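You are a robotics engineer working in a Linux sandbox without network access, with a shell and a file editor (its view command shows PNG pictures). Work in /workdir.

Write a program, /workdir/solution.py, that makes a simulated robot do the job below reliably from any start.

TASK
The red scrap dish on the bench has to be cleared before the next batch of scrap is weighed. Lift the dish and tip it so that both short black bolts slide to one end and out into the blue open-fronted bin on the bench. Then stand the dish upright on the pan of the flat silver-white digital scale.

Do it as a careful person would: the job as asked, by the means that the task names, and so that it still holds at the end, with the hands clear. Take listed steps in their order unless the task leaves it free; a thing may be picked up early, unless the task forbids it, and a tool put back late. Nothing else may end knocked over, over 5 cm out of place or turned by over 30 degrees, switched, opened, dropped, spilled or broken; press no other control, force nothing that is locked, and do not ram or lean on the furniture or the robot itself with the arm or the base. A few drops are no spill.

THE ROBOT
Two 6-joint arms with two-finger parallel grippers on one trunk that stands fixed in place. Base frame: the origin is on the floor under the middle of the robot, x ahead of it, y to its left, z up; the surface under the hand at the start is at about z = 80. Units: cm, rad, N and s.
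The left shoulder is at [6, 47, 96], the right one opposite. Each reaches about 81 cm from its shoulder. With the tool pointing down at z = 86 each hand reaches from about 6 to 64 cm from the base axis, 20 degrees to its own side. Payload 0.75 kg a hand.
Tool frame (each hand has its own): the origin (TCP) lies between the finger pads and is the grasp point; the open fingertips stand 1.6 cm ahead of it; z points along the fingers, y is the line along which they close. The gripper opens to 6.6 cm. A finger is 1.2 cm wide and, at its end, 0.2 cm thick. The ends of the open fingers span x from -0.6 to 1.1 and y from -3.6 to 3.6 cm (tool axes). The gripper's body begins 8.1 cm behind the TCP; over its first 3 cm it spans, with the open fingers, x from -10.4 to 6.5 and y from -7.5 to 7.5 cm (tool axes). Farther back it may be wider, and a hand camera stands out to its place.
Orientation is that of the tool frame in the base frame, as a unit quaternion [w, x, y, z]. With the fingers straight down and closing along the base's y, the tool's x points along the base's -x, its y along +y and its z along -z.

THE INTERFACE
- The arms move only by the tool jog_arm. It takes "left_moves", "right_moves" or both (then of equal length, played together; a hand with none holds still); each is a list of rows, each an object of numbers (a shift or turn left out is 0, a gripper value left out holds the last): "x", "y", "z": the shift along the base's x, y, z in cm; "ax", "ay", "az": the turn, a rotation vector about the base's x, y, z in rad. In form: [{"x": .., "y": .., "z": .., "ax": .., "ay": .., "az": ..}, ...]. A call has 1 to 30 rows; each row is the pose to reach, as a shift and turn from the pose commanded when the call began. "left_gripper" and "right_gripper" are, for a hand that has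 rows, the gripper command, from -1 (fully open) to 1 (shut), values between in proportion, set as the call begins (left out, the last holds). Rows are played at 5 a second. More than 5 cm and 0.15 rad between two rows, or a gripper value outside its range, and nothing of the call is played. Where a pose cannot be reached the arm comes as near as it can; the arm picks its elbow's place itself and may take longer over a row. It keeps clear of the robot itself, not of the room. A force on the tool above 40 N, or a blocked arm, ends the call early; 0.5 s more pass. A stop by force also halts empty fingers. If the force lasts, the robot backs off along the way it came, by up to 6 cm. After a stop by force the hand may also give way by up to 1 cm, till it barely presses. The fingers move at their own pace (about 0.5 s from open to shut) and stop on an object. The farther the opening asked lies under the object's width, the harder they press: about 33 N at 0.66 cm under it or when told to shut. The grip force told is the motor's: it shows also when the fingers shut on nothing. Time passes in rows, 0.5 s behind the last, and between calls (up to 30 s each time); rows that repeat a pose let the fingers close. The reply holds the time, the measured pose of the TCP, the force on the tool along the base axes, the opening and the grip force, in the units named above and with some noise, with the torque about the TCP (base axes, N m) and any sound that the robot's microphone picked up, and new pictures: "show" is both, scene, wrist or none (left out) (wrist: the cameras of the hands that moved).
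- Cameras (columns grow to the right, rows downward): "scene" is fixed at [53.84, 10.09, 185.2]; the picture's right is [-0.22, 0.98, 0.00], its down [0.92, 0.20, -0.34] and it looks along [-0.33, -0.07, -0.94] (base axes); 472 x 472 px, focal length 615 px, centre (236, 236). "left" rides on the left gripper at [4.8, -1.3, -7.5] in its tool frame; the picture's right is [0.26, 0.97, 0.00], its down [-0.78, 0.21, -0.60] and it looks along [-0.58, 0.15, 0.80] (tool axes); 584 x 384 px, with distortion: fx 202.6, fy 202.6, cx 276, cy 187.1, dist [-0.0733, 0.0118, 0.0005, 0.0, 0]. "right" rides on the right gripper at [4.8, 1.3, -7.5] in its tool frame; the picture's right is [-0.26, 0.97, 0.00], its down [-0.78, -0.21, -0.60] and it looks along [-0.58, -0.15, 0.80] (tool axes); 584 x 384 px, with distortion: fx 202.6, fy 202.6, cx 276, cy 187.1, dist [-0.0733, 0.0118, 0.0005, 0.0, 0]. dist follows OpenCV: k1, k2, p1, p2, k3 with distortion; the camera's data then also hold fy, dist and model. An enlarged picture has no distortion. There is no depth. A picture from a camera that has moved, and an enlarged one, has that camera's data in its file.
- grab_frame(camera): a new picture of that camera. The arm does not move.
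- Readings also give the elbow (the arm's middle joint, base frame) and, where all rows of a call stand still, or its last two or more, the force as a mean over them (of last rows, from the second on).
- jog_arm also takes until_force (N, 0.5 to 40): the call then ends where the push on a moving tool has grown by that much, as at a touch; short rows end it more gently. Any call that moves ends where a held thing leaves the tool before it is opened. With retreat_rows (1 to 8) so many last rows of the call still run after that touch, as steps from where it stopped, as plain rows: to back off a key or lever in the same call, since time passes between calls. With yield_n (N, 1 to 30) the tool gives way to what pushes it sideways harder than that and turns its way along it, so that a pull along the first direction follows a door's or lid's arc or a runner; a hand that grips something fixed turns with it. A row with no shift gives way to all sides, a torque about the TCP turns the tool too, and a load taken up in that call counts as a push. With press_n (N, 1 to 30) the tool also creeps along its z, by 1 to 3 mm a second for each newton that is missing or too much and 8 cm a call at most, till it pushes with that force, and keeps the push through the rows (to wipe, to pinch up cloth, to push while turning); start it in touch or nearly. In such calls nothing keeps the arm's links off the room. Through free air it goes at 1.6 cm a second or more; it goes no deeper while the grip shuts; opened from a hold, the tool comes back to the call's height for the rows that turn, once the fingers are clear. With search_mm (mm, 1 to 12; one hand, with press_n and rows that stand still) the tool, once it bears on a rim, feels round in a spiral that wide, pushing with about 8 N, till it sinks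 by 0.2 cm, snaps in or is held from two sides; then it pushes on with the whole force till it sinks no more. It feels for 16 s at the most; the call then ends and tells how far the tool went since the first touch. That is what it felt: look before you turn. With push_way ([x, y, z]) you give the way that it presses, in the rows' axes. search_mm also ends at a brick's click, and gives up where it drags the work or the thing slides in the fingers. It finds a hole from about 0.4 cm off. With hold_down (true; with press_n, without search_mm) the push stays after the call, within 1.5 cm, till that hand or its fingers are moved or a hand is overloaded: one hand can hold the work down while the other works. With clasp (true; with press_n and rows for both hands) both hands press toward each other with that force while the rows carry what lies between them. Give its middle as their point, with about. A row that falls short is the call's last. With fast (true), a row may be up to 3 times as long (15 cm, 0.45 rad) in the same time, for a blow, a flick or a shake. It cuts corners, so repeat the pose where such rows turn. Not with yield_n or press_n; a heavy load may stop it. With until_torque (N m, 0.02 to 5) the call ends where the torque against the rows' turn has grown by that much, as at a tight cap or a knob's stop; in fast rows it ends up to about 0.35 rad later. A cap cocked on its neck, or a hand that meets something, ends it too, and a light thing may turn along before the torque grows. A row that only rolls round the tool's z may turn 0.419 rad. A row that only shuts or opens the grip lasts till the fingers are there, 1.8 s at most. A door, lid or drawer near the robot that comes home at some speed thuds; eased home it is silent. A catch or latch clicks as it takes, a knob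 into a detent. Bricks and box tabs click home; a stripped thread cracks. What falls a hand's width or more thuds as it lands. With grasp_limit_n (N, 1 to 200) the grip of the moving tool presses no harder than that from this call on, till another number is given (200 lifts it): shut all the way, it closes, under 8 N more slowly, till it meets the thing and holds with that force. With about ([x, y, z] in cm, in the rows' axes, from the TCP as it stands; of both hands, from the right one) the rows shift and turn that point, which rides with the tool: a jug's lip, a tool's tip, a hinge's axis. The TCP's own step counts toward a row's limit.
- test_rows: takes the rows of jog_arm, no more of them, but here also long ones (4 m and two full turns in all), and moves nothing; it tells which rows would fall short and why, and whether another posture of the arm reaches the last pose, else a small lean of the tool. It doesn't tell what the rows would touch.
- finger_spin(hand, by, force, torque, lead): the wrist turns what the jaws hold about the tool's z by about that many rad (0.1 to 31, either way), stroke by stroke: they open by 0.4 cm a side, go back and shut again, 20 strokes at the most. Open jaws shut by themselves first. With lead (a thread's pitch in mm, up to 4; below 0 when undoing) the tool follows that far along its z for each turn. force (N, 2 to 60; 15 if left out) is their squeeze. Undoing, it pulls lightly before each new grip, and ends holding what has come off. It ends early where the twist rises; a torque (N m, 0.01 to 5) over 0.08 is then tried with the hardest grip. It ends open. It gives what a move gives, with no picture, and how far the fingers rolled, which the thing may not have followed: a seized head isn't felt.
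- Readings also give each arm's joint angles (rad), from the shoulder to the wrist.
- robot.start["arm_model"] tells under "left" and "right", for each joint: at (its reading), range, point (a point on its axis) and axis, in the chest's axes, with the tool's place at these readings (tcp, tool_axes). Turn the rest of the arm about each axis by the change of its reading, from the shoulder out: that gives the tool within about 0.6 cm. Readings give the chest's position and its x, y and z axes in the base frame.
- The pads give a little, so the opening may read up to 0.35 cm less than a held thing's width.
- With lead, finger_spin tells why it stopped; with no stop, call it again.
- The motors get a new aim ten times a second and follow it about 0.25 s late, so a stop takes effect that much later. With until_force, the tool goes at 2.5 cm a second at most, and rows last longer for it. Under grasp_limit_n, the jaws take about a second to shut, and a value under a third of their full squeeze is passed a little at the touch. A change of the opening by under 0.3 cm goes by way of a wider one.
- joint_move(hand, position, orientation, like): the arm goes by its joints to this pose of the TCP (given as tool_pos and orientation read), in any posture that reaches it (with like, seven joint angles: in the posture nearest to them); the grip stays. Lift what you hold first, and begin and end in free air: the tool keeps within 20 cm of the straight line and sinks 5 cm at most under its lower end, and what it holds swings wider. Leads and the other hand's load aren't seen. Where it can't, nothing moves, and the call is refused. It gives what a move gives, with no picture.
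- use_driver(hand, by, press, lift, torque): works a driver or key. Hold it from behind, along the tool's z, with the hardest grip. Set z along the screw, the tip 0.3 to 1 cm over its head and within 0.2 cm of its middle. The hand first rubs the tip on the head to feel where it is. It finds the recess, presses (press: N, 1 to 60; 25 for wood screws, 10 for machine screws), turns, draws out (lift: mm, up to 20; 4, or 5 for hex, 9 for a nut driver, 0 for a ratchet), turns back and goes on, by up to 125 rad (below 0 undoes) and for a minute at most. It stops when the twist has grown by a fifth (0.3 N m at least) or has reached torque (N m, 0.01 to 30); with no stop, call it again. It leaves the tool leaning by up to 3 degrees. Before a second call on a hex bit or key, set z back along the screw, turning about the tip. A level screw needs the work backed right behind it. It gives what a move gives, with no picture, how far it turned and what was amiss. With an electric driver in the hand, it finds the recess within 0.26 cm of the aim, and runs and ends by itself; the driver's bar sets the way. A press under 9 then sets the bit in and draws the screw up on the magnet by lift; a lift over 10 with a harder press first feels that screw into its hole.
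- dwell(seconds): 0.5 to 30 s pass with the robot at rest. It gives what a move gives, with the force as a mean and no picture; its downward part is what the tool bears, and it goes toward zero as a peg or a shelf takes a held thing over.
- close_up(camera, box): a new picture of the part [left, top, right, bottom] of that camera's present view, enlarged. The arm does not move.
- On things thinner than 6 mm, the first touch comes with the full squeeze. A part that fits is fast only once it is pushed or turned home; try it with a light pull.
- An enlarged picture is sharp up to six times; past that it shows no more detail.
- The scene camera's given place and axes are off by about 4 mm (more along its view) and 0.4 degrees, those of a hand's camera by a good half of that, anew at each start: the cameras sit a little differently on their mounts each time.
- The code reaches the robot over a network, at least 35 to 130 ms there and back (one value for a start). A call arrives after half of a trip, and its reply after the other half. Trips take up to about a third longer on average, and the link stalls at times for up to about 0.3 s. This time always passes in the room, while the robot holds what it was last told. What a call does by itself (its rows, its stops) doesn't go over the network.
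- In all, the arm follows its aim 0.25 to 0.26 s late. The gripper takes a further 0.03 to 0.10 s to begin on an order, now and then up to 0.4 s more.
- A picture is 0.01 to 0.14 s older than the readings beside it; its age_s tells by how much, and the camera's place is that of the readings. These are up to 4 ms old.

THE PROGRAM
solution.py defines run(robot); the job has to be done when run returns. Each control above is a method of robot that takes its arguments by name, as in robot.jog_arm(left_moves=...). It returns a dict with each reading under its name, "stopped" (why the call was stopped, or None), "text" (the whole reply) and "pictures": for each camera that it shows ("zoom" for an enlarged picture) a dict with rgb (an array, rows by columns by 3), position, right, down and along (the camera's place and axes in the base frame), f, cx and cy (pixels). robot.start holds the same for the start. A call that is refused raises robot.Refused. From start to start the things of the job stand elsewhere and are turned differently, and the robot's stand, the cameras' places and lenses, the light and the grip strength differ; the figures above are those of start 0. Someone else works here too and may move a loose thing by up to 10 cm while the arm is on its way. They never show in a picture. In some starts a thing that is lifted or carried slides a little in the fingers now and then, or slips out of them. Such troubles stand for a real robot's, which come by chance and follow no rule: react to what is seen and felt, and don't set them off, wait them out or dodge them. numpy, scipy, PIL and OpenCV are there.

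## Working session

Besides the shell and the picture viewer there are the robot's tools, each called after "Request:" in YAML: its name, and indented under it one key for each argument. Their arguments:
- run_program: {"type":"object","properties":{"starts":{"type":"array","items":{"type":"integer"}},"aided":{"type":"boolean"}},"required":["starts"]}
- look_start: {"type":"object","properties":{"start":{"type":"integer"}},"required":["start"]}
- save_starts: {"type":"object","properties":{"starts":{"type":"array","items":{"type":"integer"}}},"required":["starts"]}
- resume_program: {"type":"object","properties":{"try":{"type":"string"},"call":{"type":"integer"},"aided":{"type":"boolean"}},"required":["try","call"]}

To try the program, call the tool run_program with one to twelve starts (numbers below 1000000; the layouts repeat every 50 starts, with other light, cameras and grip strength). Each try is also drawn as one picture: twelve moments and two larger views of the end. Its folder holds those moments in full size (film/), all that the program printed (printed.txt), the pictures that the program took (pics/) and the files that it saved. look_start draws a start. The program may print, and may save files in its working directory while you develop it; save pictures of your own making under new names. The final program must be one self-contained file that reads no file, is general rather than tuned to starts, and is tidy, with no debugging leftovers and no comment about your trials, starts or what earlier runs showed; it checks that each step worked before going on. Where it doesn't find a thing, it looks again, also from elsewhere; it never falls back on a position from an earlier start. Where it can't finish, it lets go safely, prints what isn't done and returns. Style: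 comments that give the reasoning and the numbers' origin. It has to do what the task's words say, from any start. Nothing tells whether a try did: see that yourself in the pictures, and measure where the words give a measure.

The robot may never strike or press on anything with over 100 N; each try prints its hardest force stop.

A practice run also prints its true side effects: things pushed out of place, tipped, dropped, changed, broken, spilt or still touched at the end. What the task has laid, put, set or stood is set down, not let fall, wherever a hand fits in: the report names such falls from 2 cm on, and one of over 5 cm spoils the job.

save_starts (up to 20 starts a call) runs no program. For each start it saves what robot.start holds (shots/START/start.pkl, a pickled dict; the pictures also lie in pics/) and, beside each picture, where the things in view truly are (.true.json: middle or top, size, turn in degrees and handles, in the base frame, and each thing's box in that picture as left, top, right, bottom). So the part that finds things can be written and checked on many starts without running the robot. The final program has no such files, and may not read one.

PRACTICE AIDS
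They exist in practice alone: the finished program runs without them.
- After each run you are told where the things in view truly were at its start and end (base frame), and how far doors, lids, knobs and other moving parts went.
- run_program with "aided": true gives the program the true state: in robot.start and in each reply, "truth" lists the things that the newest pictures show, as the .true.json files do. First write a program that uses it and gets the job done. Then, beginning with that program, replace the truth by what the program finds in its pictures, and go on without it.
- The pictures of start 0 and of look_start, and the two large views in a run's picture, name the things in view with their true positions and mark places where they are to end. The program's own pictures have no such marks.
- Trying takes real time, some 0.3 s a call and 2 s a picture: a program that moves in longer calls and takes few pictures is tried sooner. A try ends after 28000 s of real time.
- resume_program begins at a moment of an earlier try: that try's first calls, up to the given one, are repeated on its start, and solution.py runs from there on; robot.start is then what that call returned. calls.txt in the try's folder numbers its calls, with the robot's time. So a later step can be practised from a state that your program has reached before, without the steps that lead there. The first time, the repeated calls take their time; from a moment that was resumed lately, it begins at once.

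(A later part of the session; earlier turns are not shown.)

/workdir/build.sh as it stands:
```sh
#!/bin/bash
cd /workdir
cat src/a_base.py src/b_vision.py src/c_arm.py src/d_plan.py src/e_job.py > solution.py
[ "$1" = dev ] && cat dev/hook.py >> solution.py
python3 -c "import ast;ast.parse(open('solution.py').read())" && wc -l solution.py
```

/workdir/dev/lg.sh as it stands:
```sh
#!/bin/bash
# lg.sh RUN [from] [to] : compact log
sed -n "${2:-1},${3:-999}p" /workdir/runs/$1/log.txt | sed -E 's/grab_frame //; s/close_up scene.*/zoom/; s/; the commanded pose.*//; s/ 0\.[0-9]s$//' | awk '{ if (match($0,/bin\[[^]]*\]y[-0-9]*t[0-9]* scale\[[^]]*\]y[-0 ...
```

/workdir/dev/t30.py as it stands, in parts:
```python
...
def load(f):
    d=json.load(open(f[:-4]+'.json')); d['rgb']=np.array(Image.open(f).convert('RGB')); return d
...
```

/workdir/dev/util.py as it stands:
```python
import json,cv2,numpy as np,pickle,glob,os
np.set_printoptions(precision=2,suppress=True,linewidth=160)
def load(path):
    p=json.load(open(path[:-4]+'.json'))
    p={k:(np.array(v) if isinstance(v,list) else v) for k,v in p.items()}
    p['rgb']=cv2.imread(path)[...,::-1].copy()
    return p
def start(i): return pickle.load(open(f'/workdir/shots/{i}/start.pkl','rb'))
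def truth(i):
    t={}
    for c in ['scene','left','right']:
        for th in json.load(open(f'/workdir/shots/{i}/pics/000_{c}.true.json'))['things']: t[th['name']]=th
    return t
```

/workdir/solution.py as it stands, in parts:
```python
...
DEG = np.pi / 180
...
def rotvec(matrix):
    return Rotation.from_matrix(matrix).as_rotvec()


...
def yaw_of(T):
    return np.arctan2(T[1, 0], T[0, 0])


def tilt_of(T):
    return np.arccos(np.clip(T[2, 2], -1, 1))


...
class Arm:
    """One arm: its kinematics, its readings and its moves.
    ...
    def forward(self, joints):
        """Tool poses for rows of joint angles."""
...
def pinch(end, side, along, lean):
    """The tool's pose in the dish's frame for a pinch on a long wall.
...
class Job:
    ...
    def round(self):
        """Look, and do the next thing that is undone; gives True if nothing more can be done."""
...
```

Request:
run_program:
  starts: [30,24,74,202,122]
  aided: true

```text
start 30: the program ran to its end; ended at 116 s after 99 calls; force stops 0; side effects: none; picture: runs/026_start30/film.png
truly, at the start (base frame, cm): scrap dish middle [35.0, 0.0, 81.5], turned -90.0 degrees; reject bin middle [35.9, 24.7, 83.7], turned 29.0 degrees; short reject bolt middle [35.0, 1.5, 81.6], turned -90.0 degrees; short reject bolt middle [35.0, -1.5, 81.6], turned -90.0 degrees; digital scale pan top [37.8, -22.0, 81.8], turned -90.0 degrees; digital scale tare button middle [27.4, -27.5, 81.9], slid to -0.0 (shut 0.0, open 0.2); digital scale middle [36.0, -22.0, 80.9], turned -90.0 degrees; flange bolt middle [54.5, 11.0, 82.6], turned -67.0 degrees; flange bolt middle [54.5, 6.5, 82.6], turned -44.0 degrees; flange bolt middle [54.5, 15.5, 82.6], turned -90.0 degrees; left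 nest clamp middle [60.5, -11.9, 88.2], turned to 0.0 degrees (shut 0.0, open 100.0); alignment pin middle [54.5, -5.0, 82.7], turned -70.0 degrees; alignment pin middle [54.5, -1.5, 82.7], turned -90.0 degrees; flange bolt middle [58.0, 11.0, 82.6], turned 2.0 degrees; flange bolt middle [58.0, 6.5, 82.6], turned 25.0 degrees; flange bolt middle [58.0, 15.5, 82.6], turned -21.0 degrees
truly, at the end (base frame, cm): scrap dish middle [37.8, -22.5, 83.3], turned -88.0 degrees; reject bin middle [35.8, 24.7, 83.7], turned 29.0 degrees; short reject bolt middle [31.9, 25.3, 81.2], turned -4.0 degrees; short reject bolt middle [38.6, 27.8, 81.2], turned -143.0 degrees; digital scale pan top [37.8, -22.0, 81.8], turned -90.0 degrees; digital scale tare button middle [27.4, -27.5, 81.9], slid to -0.0 (shut 0.0, open 0.2); digital scale middle [36.0, -22.0, 80.9], turned -90.0 degrees
truly, parts that move: digital scale tare button slides from 0 (shut) to 2 (open) mm: -0 at the start, -0 to -0 on the way, -0 at the end; left nest clamp turns from 0 (shut) to 100 (open) degrees: 0 at the start, 0 to 0 on the way, 0 at the end; test bolt turns from 0 (shut) to 790 (open) degrees: 0 at the start, 0 to 0 on the way, 0 at the end; pallet switch turns from 0 (shut) to 90 (open) degrees: 0 at the start, 0 to 0 on the way, 0 at the end; right bench drawer slides from 0 (shut) to 330 (open) mm: 0 at the start, 0 to 0 on the way, 0 at the end
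Done: both bolts are in the bin and the dish stands on the scale.

start 24: the program ran to its end; ended at 172 s after 130 calls; force stops 0; side effects: none; picture: runs/026_start24/film.png
truly, at the start (base frame, cm): scrap dish middle [35.0, -5.0, 81.5], turned -90.0 degrees; reject bin middle [36.1, 12.7, 83.7], turned -178.0 degrees; short reject bolt middle [35.0, -3.5, 81.6], turned -90.0 degrees; short reject bolt middle [35.0, -6.5, 81.6], turned -90.0 degrees; digital scale pan top [37.8, -27.0, 81.8], turned -90.0 degrees; digital scale middle [36.0, -27.0, 80.9], turned -90.0 degrees; digital scale tare button middle [27.4, -32.5, 81.9], slid to -0.0 (shut 0.0, open 0.2); left nest clamp middle [60.5, -16.9, 88.2], turned to 0.0 degrees (shut 0.0, open 100.0); flange bolt middle [54.5, 6.0, 82.6], turned -67.0 degrees; flange bolt middle [54.5, 10.5, 82.6], turned -90.0 degrees; flange bolt middle [54.5, 1.5, 82.6], turned -44.0 degrees; alignment pin middle [54.5, -10.0, 82.7], turned -70.0 degrees; alignment pin middle [54.5, -6.5, 82.7], turned -90.0 degrees; flange bolt middle [58.0, 6.0, 82.6], turned 2.0 degrees; flange bolt middle [58.0, 10.5, 82.6], turned -21.0 degrees; flange bolt middle [58.0, 1.5, 82.6], turned 25.0 degrees
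truly, at the end (base frame, cm): scrap dish middle [38.0, -27.0, 83.3], turned -26.0 degrees; reject bin middle [36.1, 12.7, 83.7], turned -178.0 degrees; short reject bolt middle [35.7, 7.5, 81.2], turned -143.0 degrees; short reject bolt middle [33.7, 9.0, 81.4], turned -134.0 degrees; digital scale pan top [37.8, -27.0, 81.8], turned -90.0 degrees; digital scale tare button middle [27.4, -32.5, 81.9], slid to -0.0 (shut 0.0, open 0.2); digital scale middle [36.0, -27.0, 80.9], turned -90.0 degrees
truly, parts that move: digital scale tare button slides from 0 (shut) to 2 (open) mm: -0 at the start, -0 to -0 on the way, -0 at the end; left nest clamp turns from 0 (shut) to 100 (open) degrees: 0 at the start, 0 to 0 on the way, 0 at the end; test bolt turns from 0 (shut) to 790 (open) degrees: 0 at the start, 0 to 0 on the way, 0 at the end; direction switch slides from 0 (shut) to 12 (open) mm: 0 at the start, 0 to 0 on the way, 0 at the end
Setback: no place for the dish is within reach.
Done: both bolts are in the bin and the dish stands on the scale.

start 74: the program ran to its end; ended at 212 s after 135 calls; force stops 4, the hardest at 40 N; side effects: reject bin was pushed out of place; picture: runs/026_start74/film.png
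truly, at the start (base frame, cm): scrap dish middle [35.0, -5.0, 81.5], turned -90.0 degrees; reject bin middle [36.1, 12.7, 83.7], turned -178.0 degrees; short reject bolt middle [35.0, -3.5, 81.6], turned -90.0 degrees; short reject bolt middle [35.0, -6.5, 81.6], turned -90.0 degrees; digital scale pan top [37.8, -27.0, 81.8], turned -90.0 degrees; digital scale middle [36.0, -27.0, 80.9], turned -90.0 degrees; digital scale tare button middle [27.4, -32.5, 81.9], slid to -0.0 (shut 0.0, open 0.2); left nest clamp middle [60.5, -16.9, 88.2], turned to 0.0 degrees (shut 0.0, open 100.0); flange bolt middle [54.5, 6.0, 82.6], turned -67.0 degrees; flange bolt middle [54.5, 10.5, 82.6], turned -90.0 degrees; alignment pin middle [54.5, -10.0, 82.7], turned -70.0 degrees; flange bolt middle [54.5, 1.5, 82.6], turned -44.0 degrees; alignment pin middle [54.5, -6.5, 82.7], turned -90.0 degrees; flange bolt middle [58.0, 6.0, 82.6], turned 2.0 degrees; flange bolt middle [58.0, 10.5, 82.6], turned -21.0 degrees; direction switch middle [61.4, 34.0, 107.5], slid to 0.0 (shut 0.0, open 1.2)
truly, at the end (base frame, cm): scrap dish middle [38.1, -26.7, 83.3], turned -25.0 degrees; reject bin middle [34.3, 4.3, 83.7], turned -177.0 degrees; short reject bolt middle [30.2, -2.5, 81.2], turned 167.0 degrees; short reject bolt middle [31.7, 8.0, 81.4], turned -86.0 degrees; digital scale pan top [37.8, -27.0, 81.8], turned -90.0 degrees; digital scale tare button middle [27.4, -32.5, 81.9], slid to -0.0 (shut 0.0, open 0.2); digital scale middle [36.0, -27.0, 80.9], turned -90.0 degrees
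truly, parts that move: digital scale tare button slides from 0 (shut) to 2 (open) mm: -0 at the start, -0 to -0 on the way, -0 at the end; left nest clamp turns from 0 (shut) to 100 (open) degrees: 0 at the start, 0 to 0 on the way, 0 at the end; direction switch slides from 0 (shut) to 12 (open) mm: 0 at the start, 0 to 0 on the way, 0 at the end; right bench drawer slides from 0 (shut) to 330 (open) mm: 0 at the start, 0 to 0 on the way, 0 at the end
Setback: the left hand did not get where it was sent.
Setback: the left arm stopped: stopped in row 4 (left hand): the force on the tool passed its limit at 40 N (the readings are from after the stop); the commanded pose is now the measured one.
Setback: the left hand did not get where it was sent.
Setback: the left arm stopped: stopped in row 4 (left hand): the force on the tool passed its limit at 40 N (the readings are from after the stop); the commanded pose is now the measured one.
Setback: the left hand did not get where it was sent.
Setback: the left arm stopped: stopped in row 4 (left hand): the force on the tool passed its limit at 40 N (the readings are from after the stop); the commanded pose is now the measured one.
Setback: the left hand did not get where it was sent.
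Setback: the left arm stopped: stopped in row 3 (left hand): the force on the tool passed its limit at 40 N (the readings are from after the stop); the commanded pose is now the measured one.
Setback: no place for the dish is within reach.
Setback: the left arm stopped: stopped in row 1 (left hand): the held thing left the tool; the commanded pose is now the measured one.
Done: both bolts are in the bin and the dish stands on the scale.

start 202: the program ran to its end; ended at 113 s after 100 calls; force stops 0; side effects: none; picture: runs/026_start202/film.png
truly, at the start (base frame, cm): scrap dish middle [40.0, 0.0, 81.5], turned -90.0 degrees; reject bin middle [37.4, 22.4, 83.7], turned 133.0 degrees; short reject bolt middle [40.0, 1.5, 81.6], turned -90.0 degrees; short reject bolt middle [40.0, -1.5, 81.6], turned -90.0 degrees; digital scale pan top [42.8, -22.0, 81.8], turned -90.0 degrees; digital scale tare button middle [32.4, -27.5, 81.9], slid to -0.0 (shut 0.0, open 0.2); digital scale middle [41.0, -22.0, 80.9], turned -90.0 degrees; left nest clamp middle [65.5, -12.0, 88.2], turned to 0.0 degrees (shut 0.0, open 100.0); alignment pin middle [59.5, -5.0, 82.7], turned -70.0 degrees; alignment pin middle [59.5, -1.5, 82.7], turned -90.0 degrees
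truly, at the end (base frame, cm): scrap dish middle [42.9, -21.7, 83.3], turned -87.0 degrees; reject bin middle [37.5, 22.2, 83.7], turned 133.0 degrees; short reject bolt middle [33.3, 17.9, 81.2], turned -91.0 degrees; short reject bolt middle [36.8, 26.6, 81.4], turned -117.0 degrees; digital scale pan top [42.8, -22.0, 81.8], turned -90.0 degrees; digital scale tare button middle [32.4, -27.5, 81.9], slid to -0.0 (shut 0.0, open 0.2); digital scale middle [41.0, -22.0, 80.9], turned -90.0 degrees
truly, parts that move: digital scale tare button slides from 0 (shut) to 2 (open) mm: -0 at the start, -0 to -0 on the way, -0 at the end; left nest clamp turns from 0 (shut) to 100 (open) degrees: 0 at the start, 0 to 0 on the way, 0 at the end; test bolt turns from 0 (shut) to 790 (open) degrees: 0 at the start, 0 to 0 on the way, 0 at the end; right bench drawer slides from 0 (shut) to 330 (open) mm: 0 at the start, 0 to 0 on the way, 0 at the end
Done: both bolts are in the bin and the dish stands on the scale.

start 122: the program ran to its end; ended at 161 s after 132 calls; force stops 0; side effects: none; picture: runs/026_start122/film.png
truly, at the start (base frame, cm): scrap dish middle [40.0, -5.0, 81.5], turned -90.0 degrees; reject bin middle [40.5, 17.6, 83.7], turned 139.0 degrees; short reject bolt middle [40.0, -3.5, 81.6], turned -90.0 degrees; short reject bolt middle [40.0, -6.5, 81.6], turned -90.0 degrees; digital scale pan top [42.8, -27.0, 81.8], turned -90.0 degrees; digital scale tare button middle [32.4, -32.5, 81.9], slid to -0.0 (shut 0.0, open 0.2); digital scale middle [41.0, -27.0, 80.9], turned -90.0 degrees; flange bolt middle [59.5, 6.0, 82.6], turned -67.0 degrees; flange bolt middle [59.5, 10.5, 82.6], turned -90.0 degrees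; flange bolt middle [59.5, 1.5, 82.6], turned -44.0 degrees
truly, at the end (base frame, cm): scrap dish middle [42.9, -27.0, 83.3], turned -98.0 degrees; reject bin middle [40.6, 17.5, 83.7], turned 139.0 degrees; short reject bolt middle [35.9, 16.6, 81.4], turned 127.0 degrees; short reject bolt middle [38.7, 13.7, 81.2], turned -48.0 degrees; digital scale pan top [42.8, -27.0, 81.8], turned -90.0 degrees; digital scale tare button middle [32.4, -32.5, 81.9], slid to -0.0 (shut 0.0, open 0.2); digital scale middle [41.0, -27.0, 80.9], turned -90.0 degrees
truly, parts that move: digital scale tare button slides from 0 (shut) to 2 (open) mm: -0 at the start, -0 to -0 on the way, -0 at the end; left nest clamp turns from 0 (shut) to 100 (open) degrees: 0 at the start, 0 to 0 on the way, 0 at the end; test bolt turns from 0 (shut) to 790 (open) degrees: 0 at the start, 0 to 0 on the way, 0 at the end; scanner trigger slides from 0 (shut) to 4 (open) mm: -0 at the start, -0 to -0 on the way, -0 at the end
Done: both bolts are in the bin and the dish stands on the scale.
```

```bash
cd /workdir; W=190 dev/lg.sh 026_start74 | grep -v 'bin_moved\|scale_moved\|find_scale\|zoom' | awk '/> lower/{skip=1} /> round/{skip=0} !skip' | head -120
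```

```text
> round
 1 l 7 t 2.0 [17.05,23.87,112.32] F [5.3,-9.3,8.7] q [0.0,1.78,1.12] w 6.58 0.0  
 2 r 5 t 3.6 [17.17,-23.9,112.17] F [5.4,9.2,9.7] q [0.0,1.78,1.12] w 6.6 0.1  
 3 scene dish[35.0,-5.0,81.5]y-90t0 bin[36.1,12.7,83.7]y-178t0 scale[36.0,-27.0,80.9]y-90t0 b[[35.0,-3.5,81.6],[35.0,-6.5,81.6]]
 = find_standing dish [35.5,-4.5,80.0]y90t0 1.00
 = bolts_in_dish [[35.5,-6.2,81.6],[35.5,-3.1,81.6]]
 = find_standing bin [36.6,13.3,80.0]y-179t0 1.00
 = search [36.2,-26.6,80.0]y-89t0 0.95 4.9s
> take right
 5 r 14 t 24.3 [31.26,-6.13,90.83] F [1.2,1.4,6.0] q [0.48,0.7,2.14] w 2.4 0.1  
 6 right dish[35.0,-5.0,81.5]y-90t0 
 = track dish [34.7,-5.0,80.4]y83t5 1.00
 7 r 2 t 25.5 [31.14,-6.34,88.18] F [2.5,3.1,5.3] q [0.7,0.57,2.05] w 2.4 0.1  
 8 right dish[35.0,-5.0,81.5]y-90t0 
 = track dish [34.9,-5.3,80.5]y84t5 1.00
 9 r 2 t 26.6 [31.34,-6.78,86.56] F [2.1,3.2,5.6] q [0.77,0.56,1.96] w 2.4 0.0  
 10 right dish[35.0,-5.0,81.5]y-90t0 
 = track dish [35.2,-5.4,80.5]y84t4 1.00
 11 scene dish[35.0,-5.0,81.5]y-90t0 
 = track bin [36.6,13.3,80.0]y-179t0 1.00
 12 r 5 t 28.8 [31.41,-6.74,83.4] F [3.2,2.8,4.9] q [0.88,0.5,1.83] w 2.4 0.0  
 13 right dish[35.0,-5.0,81.5]y-90t0 
 = track dish [35.4,-5.5,80.5]y83t4 1.00
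 14 r 5 t 30.7 [31.41,-6.76,83.35] F [-2.5,-3.7,5.5] q [0.89,0.5,1.82] w 0.17 32.6  
 15 r 5 t 32.3 [30.97,-7.43,85.38] F [-2.7,-1.5,-10.8] q [0.74,0.58,2.0] w 0.16 33.2  
 16 right dish[34.4,-5.9,83.2]y-90t4  b[[34.5,-4.4,83.3],[34.4,-7.4,83.4]]
 = track dish [34.6,-6.4,82.3]y83t7 1.00
 = measure_hold [-1.5,3.8,2.6] lean 32 roll -1 twist 1
 = take [-1.5,3.8,2.6] lean 30 roll 0 twist 0 1.1s
> stand right
 17 r 12 t 36.0 [34.26,-10.48,86.47] F [-9.7,-8.9,2.5] q [0.53,1.31,1.03] w 0.16 32.5  
 18 right dish[34.4,-6.6,84.1]y-25t5  b[[33.1,-5.9,84.1],[35.8,-7.1,84.4]]
 = track dish [34.9,-6.4,83.2]y149t4 1.00
 = measure_hold [-1.7,3.8,3.2] lean 35 roll 0 twist 0
 19 scene dish[34.5,-6.5,84.1]y-25t5  b[[33.1,-5.8,84.1],[35.8,-7.1,84.4]]
 = track bin [36.6,13.3,80.0]y-179t0 1.00
 = search None 0.00 4.6s
 = track dish [34.9,-6.2,83.1]y155t7 1.00
 = true_offset [0.1,0.4,-0.1] seen in bin [2.1,19.2,4.6]
 21 r 1 t 42.0 [34.65,-10.49,86.13] F [-15.7,-11.8,0.3] q [0.57,1.37,1.0] w 0.16 32.5  
 22 scene dish[34.6,-6.5,83.9]y-24t2  b[[33.3,-5.9,84.0],[36.0,-7.1,84.1]]
 = track bin [36.6,13.3,80.0]y-179t0 1.00
 = search None 0.00 4.4s
> round
 34 r 6 t 57.9 [34.66,-10.64,89.4] F [-3.0,-1.8,-8.9] q [0.57,1.48,1.05] w 2.38 0.0  
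 35 r 11 t 60.7 [17.11,-23.52,112.13] F [6.0,9.2,6.9] q [0.0,1.76,1.13] w 2.38 0.0  
 36 scene dish[34.9,-6.3,81.5]y-23t0  b[[33.5,-5.6,81.6],[36.3,-6.8,81.6]]
 = find_standing dish [35.3,-5.7,80.0]y157t0 1.00
 = bolts_in_dish [[34.0,-5.3,81.6],[36.8,-6.5,81.6]]
 = find_standing bin [36.6,13.3,80.0]y-179t0 1.00
> take left
 38 l 30 t 70.7 [32.23,-8.0,90.64] F [-3.6,12.8,2.9] q [-0.43,1.12,-2.14] w 2.45 0.0  
 39 left dish[34.9,-6.3,81.5]y-23t0 
 = track dish [35.6,-6.1,80.1]y158t2 1.00
 40 l 3 t 72.0 [32.63,-9.11,87.24] F [-6.9,23.3,1.2] q [-0.49,1.07,-2.1] w 2.45 0.1  
 41 left dish[34.9,-6.3,81.5]y-23t0 
 = track dish [35.5,-6.1,80.1]y159t1 1.00
 42 l 1 t 73.0 [32.59,-9.73,86.57] F [1.0,-6.0,5.4] q [-0.49,1.03,-2.08] w 2.45 0.1  
 43 left dish[34.9,-6.3,81.5]y-23t0 
 = track dish [35.5,-6.1,80.1]y159t1 1.00
 44 l 1 t 74.0 [32.58,-9.37,85.88] F [-0.4,-1.8,4.1] q [-0.49,1.03,-2.06] w 2.45 0.1  
 45 left dish[34.9,-6.3,81.5]y-23t0 
 = track dish [35.5,-6.1,80.1]y158t2 1.00
 46 scene dish[34.9,-6.3,81.5]y-23t0 
 = track bin [36.6,13.3,80.0]y-179t0 1.00
 47 l 5 t 76.1 [32.58,-9.27,82.32] F [-0.8,0.1,4.3] q [-0.5,0.97,-2.03] w 2.45 0.0  
 48 left dish[34.9,-6.3,81.5]y-23t0 
 = track dish [35.4,-6.3,80.1]y158t1 1.00
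 49 l 5 t 78.1 [32.64,-9.31,82.28] F [3.0,-10.5,6.0] q [-0.51,0.97,-2.03] w 0.18 32.4  
 50 l 5 t 79.7 [32.4,-8.71,83.48] F [-0.4,2.5,-9.4] q [-0.48,1.04,-2.07] w 0.18 32.8  
 51 left dish[34.5,-6.0,82.8]y-22t2  b[[33.2,-5.3,82.9],[36.0,-6.3,82.8]]
 = track dish [35.0,-5.9,81.4]y160t4 1.00
 = measure_hold [1.6,3.4,2.2] lean -30 roll 0 twist 1
 = take [1.5,3.8,2.6] lean -30 roll -0 twist 0 1.3s
 52 scene dish[34.5,-6.0,82.8]y-22t2  b[[33.2,-5.3,83.0],[36.0,-6.3,82.9]]
 = track bin [36.6,13.3,80.0]y-179t0 1.00
 53 l 30 t 87.0 [36.61,19.78,92.46] F [18.4,-14.2,-0.8] q [0.2,1.82,0.38] w 0.18 33.2  
 54 l 8 t 89.2 [39.89,19.68,92.7] F [17.7,-8.9,-1.7] q [0.47,1.48,1.06] w 0.18 33.7  
> tip left
 55 left dish[41.5,15.5,91.6]y-140t3  b[[42.8,16.4,91.8],[40.6,14.3,91.7]]
 = track dish [40.8,16.2,89.7]y40t4 1.00
 = measure_hold [1.7,3.4,2.8] lean -33 roll -0 twist 1
 56 scene dish[41.5,15.5,91.6]y-140t3 
 = track bin [36.7,13.4,80.0]y-178t0 1.00
 = track dish [42.1,16.1,90.9]y40t4 1.00
 = true_offset [1.3,-0.0,1.2] seen in bin [-1.6,0.6,13.6]
 58 l 16 t 93.6 [36.88,16.82,97.67] F [2.5,-1.0,3.6] q [-0.64,1.4,1.88] w 0.18 33.2  
LIP tilt 70 67 true [-0.7,1.1,11.4] read [-1.0,0.2,11.5] aim [-1.3,0.3,10.9] axis [0.61,-0.79,-0.01] bolts [[-0.8,-2.1,11.7],[-2.2,-0.3,12.2]]
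 59 left dish[39.2,13.7,95.6]y-141t67  b[[36.8,14.8,91.7],[38.3,13.1,92.2]]
 = track dish [40.7,15.5,95.2]y40t69 1.00
 = measure_hold [1.6,3.5,2.9] lean -33 roll -1 twist 1
 60 scene dish[39.2,13.8,95.5]y-141t67  b[[36.8,14.9,91.6],[38.3,13.2,92.2]]
 = track bin [36.4,13.4,80.0]y-177t0 1.00
 = track dish [40.7,15.1,95.4]y39t67 1.00
 = true_offset [-0.2,-0.3,0.4] seen in bin [-0.4,1.1,12.0]
 62 l 10 t 96.8 [35.51,15.61,96.11] F [0.5,4.0,2.9] q [-0.93,1.54,2.12] w 0.18 32.7  
LIP tilt 90 87 true [-0.9,0.5,8.9] read [-1.5,-0.1,9.5] aim [-1.8,0.0,9.1] axis [0.6,-0.8,-0.0] bolts [[-0.8,-2.5,9.9],[-2.2,-0.6,10.5]]
 63 scene dish[38.2,13.2,93.9]y-165t87  b[[36.8,15.2,89.9],[38.3,13.4,90.5]]
 = track bin [36.5,13.3,80.0]y-178t0 1.00
 = track dish [39.8,14.6,94.5]y-8t88 1.00
 = true_offset [-0.4,-0.0,0.1] seen in bin [-0.6,0.5,9.6]
 65 l 16 t 101.0 [32.89,13.12,94.78] F [-2.8,16.0,4.2] q [-1.31,1.92,2.29] w 0.18 32.8  
LIP tilt 125 122 true [-1.5,0.1,8.3] read [-1.8,-0.1,9.3] aim [-2.0,0.4,9.1] axis [0.6,-0.8,0.02] bolts [[4.7,5.4,1.2],[-4.3,-5.1,1.2]]
 67 l 24 t 108.0 [40.06,19.68,95.91] F [3.5,-0.8,6.1] q [0.48,1.52,1.08] w 0.18 33.1  
 68 left dish[41.7,15.5,95.0]y-139t4  b[[31.6,7.1,81.2],[40.0,17.8,81.2]]
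 = track dish [41.1,16.1,93.0]y40t4 1.00
 = measure_hold [1.7,3.4,2.8] lean -33 roll -0 twist 1
 = bolts_in_dish []
> stand left
 69 l 30 t 115.8 [29.92,4.95,92.55] F [7.2,-22.1,-1.7] q [-0.57,1.42,-1.37] w 0.17 33.1  
 70 l 15 t 119.4 [29.54,-7.03,91.4] F [-0.7,-0.4,29.0] q [-0.22,0.52,-2.85] w 0.17 33.0  
!!! the left hand did not get where it was sent
> round
> stand left
 71 l 4 t 121.3 [29.64,-7.27,90.66] F [-1.3,2.7,1.7] q [-0.18,0.51,-2.88] w 0.2 33.0 stopped in row 4 (left hand): the force on the tool passed its limit at 40 N (the readings are from after
!!! the left arm stopped: stopped in row 4 (left hand): the force on the tool passed its limit at 40 N (the readings are from after the stop)
> round
> stand left
 72 l 4 t 123.0 [29.61,-7.17,90.65] F [0.8,-1.9,22.8] q [-0.17,0.5,-2.9] w 0.19 32.9  
!!! the left hand did not get where it was sent
```

View /workdir/runs/026_start74/film.png

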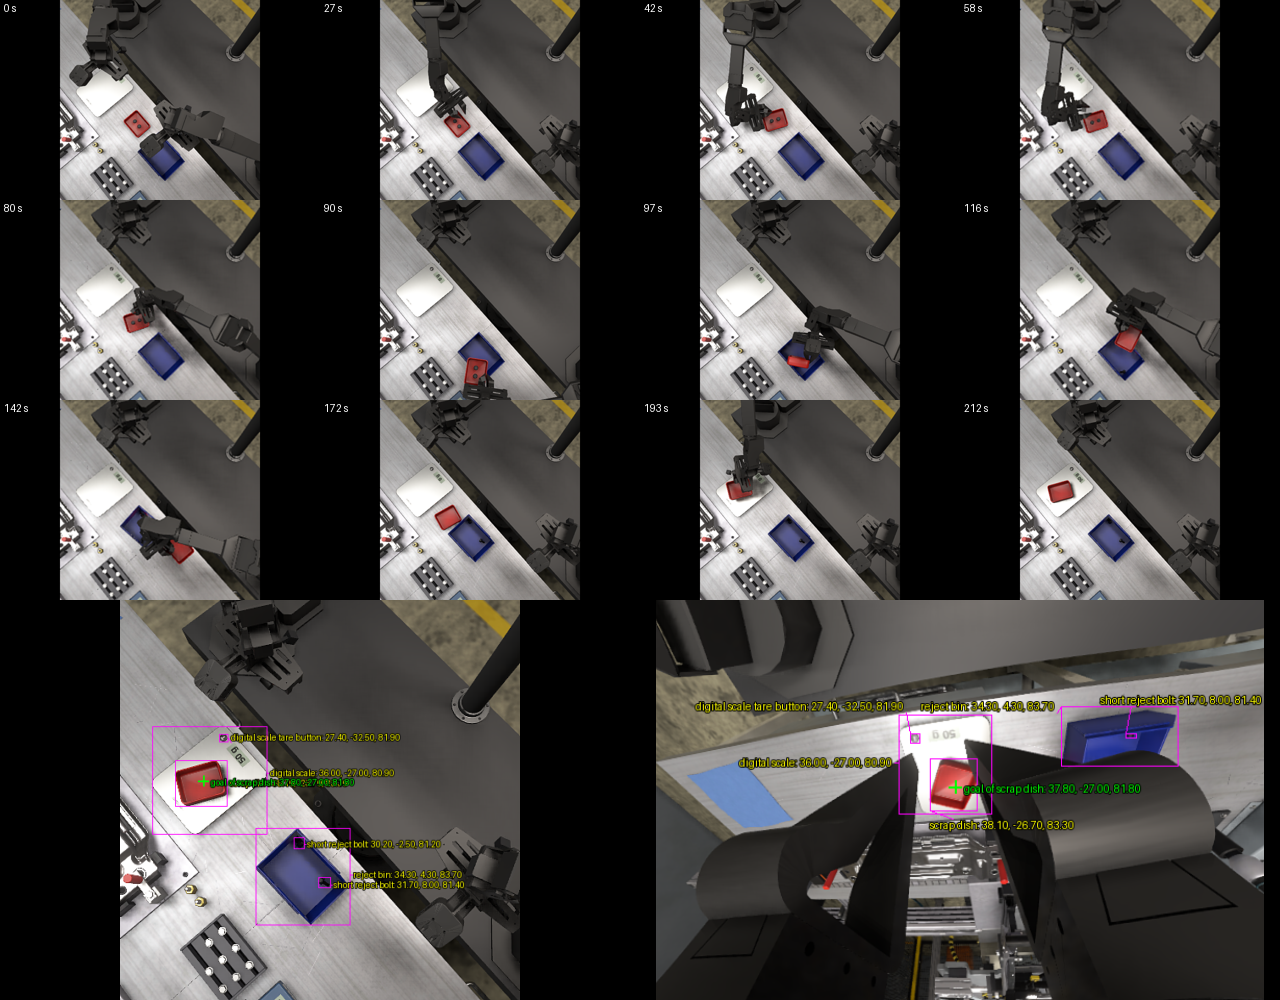

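```bash
cd /workdir && awk '$2>107 && $2<150' runs/026_start74/calls.txt | tr '\n' ';'; echo; W=170 dev/lg.sh 026_start74 | grep -v 'bin_moved\|scale_moved\|find_scale\|zoom' | awk '/^ 72 l/{p=1} p' | head -48 | cut -c1-150; python3 - <<'EOF'
import pickle,numpy as np
np.set_printoptions(precision=2,suppress=True,linewidth=150)
J=pickle.load(open('/workdir/runs/026_start74/jogs.pkl','rb'))
for i,e in enumerate(J):
    if abs(e['tool'][2,3]-91.4)<0.02 or abs(e['tool'][2,3]-92.55)<0.02: print(i,e['aim'][:3,3],e['tool'][:3,3],e['tool'][:3,2],len(e['cmd']))
EOF
ls runs/026_start74/film
```

```text
70 108.0 s jog_arm;71 108.1 s grab_frame;72 115.8 s jog_arm;73 119.4 s jog_arm;74 121.3 s jog_arm;75 123.0 s jog_arm;76 125.0 s jog_arm;77 126.7 s jog_arm;78 128.8 s jog_arm;79 130.5 s jog_arm;80 132.5 s jog_arm;81 134.3 s jog_arm;82 134.4 s grab_frame;83 134.6 s grab_frame;84 142.4 s jog_arm;85 149.0 s jog_arm;
 72 l 4 t 123.0 [29.61,-7.17,90.65] F [0.8,-1.9,22.8] q [-0.17,0.5,-2.9] w 0.19 32.9  
!!! the left hand did not get where it was sent
> round
> stand left
 73 l 4 t 125.0 [29.76,-7.47,90.5] F [-0.7,2.7,-0.9] q [-0.18,0.47,-2.88] w 0.22 33.1 stopped in row 4 (left hand): the force on the tool passed its l
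!!! the left arm stopped: stopped in row 4 (left hand): the force on the tool passed its limit at 40 N (the readings are from after the stop)
> round
> stand left
 74 l 4 t 126.7 [29.61,-7.3,90.5] F [3.0,-8.3,23.1] q [-0.18,0.49,-2.88] w 0.22 33.5  
!!! the left hand did not get where it was sent
> round
> stand left
 75 l 4 t 128.8 [29.71,-7.42,90.4] F [1.2,0.9,-0.7] q [-0.18,0.47,-2.88] w 0.2 32.7 stopped in row 4 (left hand): the force on the tool passed its lim
!!! the left arm stopped: stopped in row 4 (left hand): the force on the tool passed its limit at 40 N (the readings are from after the stop)
> round
> stand left
 76 l 4 t 130.5 [29.64,-7.32,90.38] F [2.5,-9.0,22.1] q [-0.17,0.48,-2.9] w 0.2 33.2  
!!! the left hand did not get where it was sent
> round
> stand left
 77 l 3 t 132.5 [29.73,-7.35,90.3] F [0.0,0.7,-0.7] q [-0.19,0.48,-2.88] w 0.2 33.2 stopped in row 3 (left hand): the force on the tool passed its lim
!!! the left arm stopped: stopped in row 3 (left hand): the force on the tool passed its limit at 40 N (the readings are from after the stop)
> round
> stand left
 78 l 4 t 134.3 [29.56,-7.25,90.28] F [2.4,-8.6,21.8] q [-0.18,0.48,-2.88] w 0.19 32.9  
 79 left dish[33.3,-6.9,89.0]y-61t1 bin[34.1,-1.0,83.9]y-172t1 scale[36.0,-27.0,80.9]y-90t0 b[[30.7,-7.1,81.3],[38.0,2.1,81.4]]
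 = track dish [33.3,-6.8,87.2]y119t2 1.00
 = measure_hold [1.6,3.5,3.1] lean -39 roll 0 twist -0
 80 scene dish[33.3,-6.9,89.0]y-61t1  b[[30.7,-7.2,81.3],[38.0,2.1,81.4]]
 = track bin [36.6,13.3,80.0]y-179t0 0.00
 = find_standing bin [34.5,-0.5,80.0]y-173t0 0.77
!!! no place for the dish is within reach
> round
> put_back left
 81 l 30 t 142.4 [33.46,13.39,96.28] F [-11.9,20.4,-3.6] q [-0.33,1.98,-0.61] w 0.2 32.7  
 82 l 30 t 149.0 [37.85,19.78,95.72] F [-17.2,11.1,-3.6] q [0.33,1.83,0.66] w 0.2 32.7  
 83 l 30 t 155.6 [32.49,-2.12,95.38] F [-0.3,-1.5,2.0] q [-0.55,1.49,-1.6] w 0.19 32.5  
 84 l 8 t 157.8 [32.77,-10.27,89.77] F [-1.7,6.1,1.6] q [-0.5,1.05,-2.08] w 0.19 32.9  
> lower left
 85 l 1 t 158.6 [32.91,-10.06,88.69] F [2.1,-8.7,7.4] q [-0.49,1.05,-2.08] w 0.21 33.4  
 86 l 1 t 159.3 [32.92,-10.16,88.62] F [2.9,-13.3,10.4] q [-0.5,1.04,-2.07] w 0.21 33.0  
 87 l 1 t 160.1 [32.94,-10.25,88.56] F [4.5,-14.8,11.2] q [-0.5,1.03,-2.07] w 0.19 32.9  
 88 l 1 t 160.9 [32.87,-10.38,88.49] F [3.7,-15.5,12.7] q [-0.51,1.02,-2.06] w 0.19 33.2  
 89 l 1 t 161.6 [32.72,-10.0,87.25] F [2.2,-7.1,1.5] q [-0.5,1.02,-2.06] w 0.01 22.9 stopped in row 1 (left hand): the held thing left the tool
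!!! the left arm stopped: stopped in row 1 (left hand): the held thing left the tool
> round
 90 l 5 t 163.8 [32.68,-10.0,87.22] F [1.9,-7.2,1.5] q [-0.5,1.02,-2.06] w 2.41 0.1  
 91 l 6 t 165.6 [32.85,-10.1,93.15] F [-0.7,1.3,-8.2] q [-0.46,1.22,-2.17] w 2.41 0.1  
36 [30.08  4.57 93.99] [29.92  4.95 92.55] [ 0.48  0.26 -0.84] 31
37 [29.45 -6.22 86.49] [29.54 -7.03 91.4 ] [ 0.32 -0.52 -0.8 ] 16
00_0s.png
01_27s.png
02_42s.png
03_58s.png
04_80s.png
05_90s.png
06_97s.png
07_116s.png
08_142s.png
09_172s.png
10_193s.png
11_212s.png
```

```bash
cd /workdir && ./build.sh && python3 - <<'EOF'
import pickle,numpy as np,sys
sys.path[:0]=['/workdir','/workdir/dev']
from util import *
from solution import *
class R: pass
r=R(); r.start=start(0); a=Arm(r,'left')
J=pickle.load(open('/workdir/runs/026_start74/jogs.pkl','rb'))
G=pinch(-1,1,-1.7,33*DEG)
for k in (36,37):
    P=a.forward(J[k]['cmd'])
    for T in P[(20 if k==36 else 0)::2]:
        D=T@inv(G); print(k,T[:3,3],'dish',D[:3,3],round(np.degrees(yaw_of(D))),round(np.degrees(tilt_of(D))))
P=a.forward(J[37]['cmd'])
rows=[np.round(T,5).tolist() for T in P]
open('/workdir/solution.py','a').write(f'''
ROWS={rows}
def run(robot):
    def look(tag):
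        r=robot.grab_frame(camera='scene'); r2=robot.grab_frame(camera='left')
        L={{t['name']:t for t in r['truth']+r2['truth']}}
        print(tag,r['left_tool_pos'],r['left_contact_force'],[(n[:9],L[n]['centre'],L[n]['yaw'],L[n]['tilt']) for n in ('scrap dish','reject bin') if n in L])
    P=[np.array(T) for T in ROWS]; look(0)
    for i in range(1,len(P),3):
        A=P[i-1]
        robot.jog_arm(left_moves=[dict(zip(("x","y","z","ax","ay","az"),map(float,np.r_[T[:3,3]-A[:3,3],rotvec(T[:3,:3]@A[:3,:3].T)]))) for T in P[i:i+3]])
        look(i+2)
''')
EOF
```

```text
1361 solution.py
36 [33.52 13.38 94.01] dish [29.69 15.22 91.47] -92 1
36 [32.78 11.74 94.01] dish [29.49 14.42 91.47] -105 1
36 [32.05 10.01 94.01] dish [29.48 13.39 91.47] -119 1
36 [31.33  8.22 94.01] dish [29.62 12.1  91.47] -132 1
36 [30.67  6.4  94.01] dish [29.91 10.57 91.47] -146 1
36 [30.08  4.56 94.01] dish [30.32  8.8  91.47] -159 1
37 [30.08  4.56 94.01] dish [30.32  8.8  91.47] -159 1
37 [29.6   2.73 94.01] dish [30.82  6.79 91.47] -173 1
37 [29.25  0.91 94.01] dish [31.38  4.57 91.47] 174 1
37 [29.05 -0.9  94.01] dish [31.98  2.17 91.47] 160 1
37 [29.01 -2.69 94.01] dish [32.58 -0.39 91.47] 147 1
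37 [29.15 -4.47 94.01] dish [33.15 -3.07 91.47] 133 1
37 [29.45 -6.23 92.4 ] dish [33.67 -5.79 89.86] 120 1
37 [29.45 -6.23 88.47] dish [33.67 -5.79 85.93] 120 1
```

Request:
resume_program:
  try: "026_start74"
  call: 72
  aided: true

```text
start 74: the program crashed; ended at 116 s after 2 calls; force stops 0; side effects: rejects dish is still touched; picture: runs/027_start74/film.png
truly, at the start (base frame, cm): scrap dish middle [35.0, -5.0, 81.5], turned -90.0 degrees; reject bin middle [36.1, 12.7, 83.7], turned -178.0 degrees; short reject bolt middle [35.0, -3.5, 81.6], turned -90.0 degrees; short reject bolt middle [35.0, -6.5, 81.6], turned -90.0 degrees; digital scale pan top [37.8, -27.0, 81.8], turned -90.0 degrees; digital scale middle [36.0, -27.0, 80.9], turned -90.0 degrees; digital scale tare button middle [27.4, -32.5, 81.9], slid to -0.0 (shut 0.0, open 0.2); left nest clamp middle [60.5, -16.9, 88.2], turned to 0.0 degrees (shut 0.0, open 100.0); flange bolt middle [54.5, 6.0, 82.6], turned -67.0 degrees; flange bolt middle [54.5, 10.5, 82.6], turned -90.0 degrees; alignment pin middle [54.5, -10.0, 82.7], turned -70.0 degrees; flange bolt middle [54.5, 1.5, 82.6], turned -44.0 degrees; alignment pin middle [54.5, -6.5, 82.7], turned -90.0 degrees; flange bolt middle [58.0, 6.0, 82.6], turned 2.0 degrees; flange bolt middle [58.0, 10.5, 82.6], turned -21.0 degrees; direction switch middle [61.4, 34.0, 107.5], slid to 0.0 (shut 0.0, open 1.2)
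truly, at the end (base frame, cm): scrap dish middle [28.9, 8.6, 89.4], turned 21.0 degrees; reject bin middle [36.0, 12.7, 83.7], turned -179.0 degrees; short reject bolt middle [39.5, 9.8, 81.2], turned -7.0 degrees; digital scale pan top [37.8, -27.0, 81.8], turned -90.0 degrees; flange bolt middle [54.5, 6.0, 82.6], turned -67.0 degrees; flange bolt middle [54.5, 1.5, 82.6], turned -44.0 degrees; flange bolt middle [54.5, 10.5, 82.6], turned -90.0 degrees; alignment pin middle [54.5, -6.5, 82.7], turned -90.0 degrees; flange bolt middle [58.0, 6.0, 82.6], turned 2.0 degrees; flange bolt middle [58.0, 1.5, 82.6], turned 25.0 degrees; bolt tray middle [58.0, 6.0, 81.8], turned -90.0 degrees; flange bolt middle [58.0, 10.5, 82.6], turned -21.0 degrees; alignment pin middle [54.5, -10.0, 82.7], turned -70.0 degrees; digital scale tare button middle [27.4, -32.5, 81.9], slid to -0.0 (shut 0.0, open 0.2); flange bolt middle [61.5, 6.0, 82.6], turned 71.0 degrees; digital scale middle [36.0, -27.0, 80.9], turned -90.0 degrees
truly, parts that move: digital scale tare button slides from 0 (shut) to 2 (open) mm: -0 at the start, -0 to -0 on the way, -0 at the end; left nest clamp turns from 0 (shut) to 100 (open) degrees: 0 at the start, 0 to 0 on the way, 0 at the end; direction switch slides from 0 (shut) to 12 (open) mm: 0 at the start, 0 to 0 on the way, 0 at the end; test bolt turns from 0 (shut) to 790 (open) degrees: 0 at the start, 0 to 0 on the way, 0 at the end
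Traceback (most recent call last):
  File "solution.py", line 1369, in run
    P=[np.array(T) for T in ROWS]; look(0)
                                   ~~~~^^^
  File "solution.py", line 1368, in look
    print(tag,r['left_tool_pos'],r['left_contact_force'],[(n[:9],L[n]['centre'],L[n]['yaw'],L[n]['tilt']) for n in ('scrap dish','reject bin') if n in L])
              ~^^^^^^^^^^^^^^^^^
KeyError: 'left_tool_pos'
```

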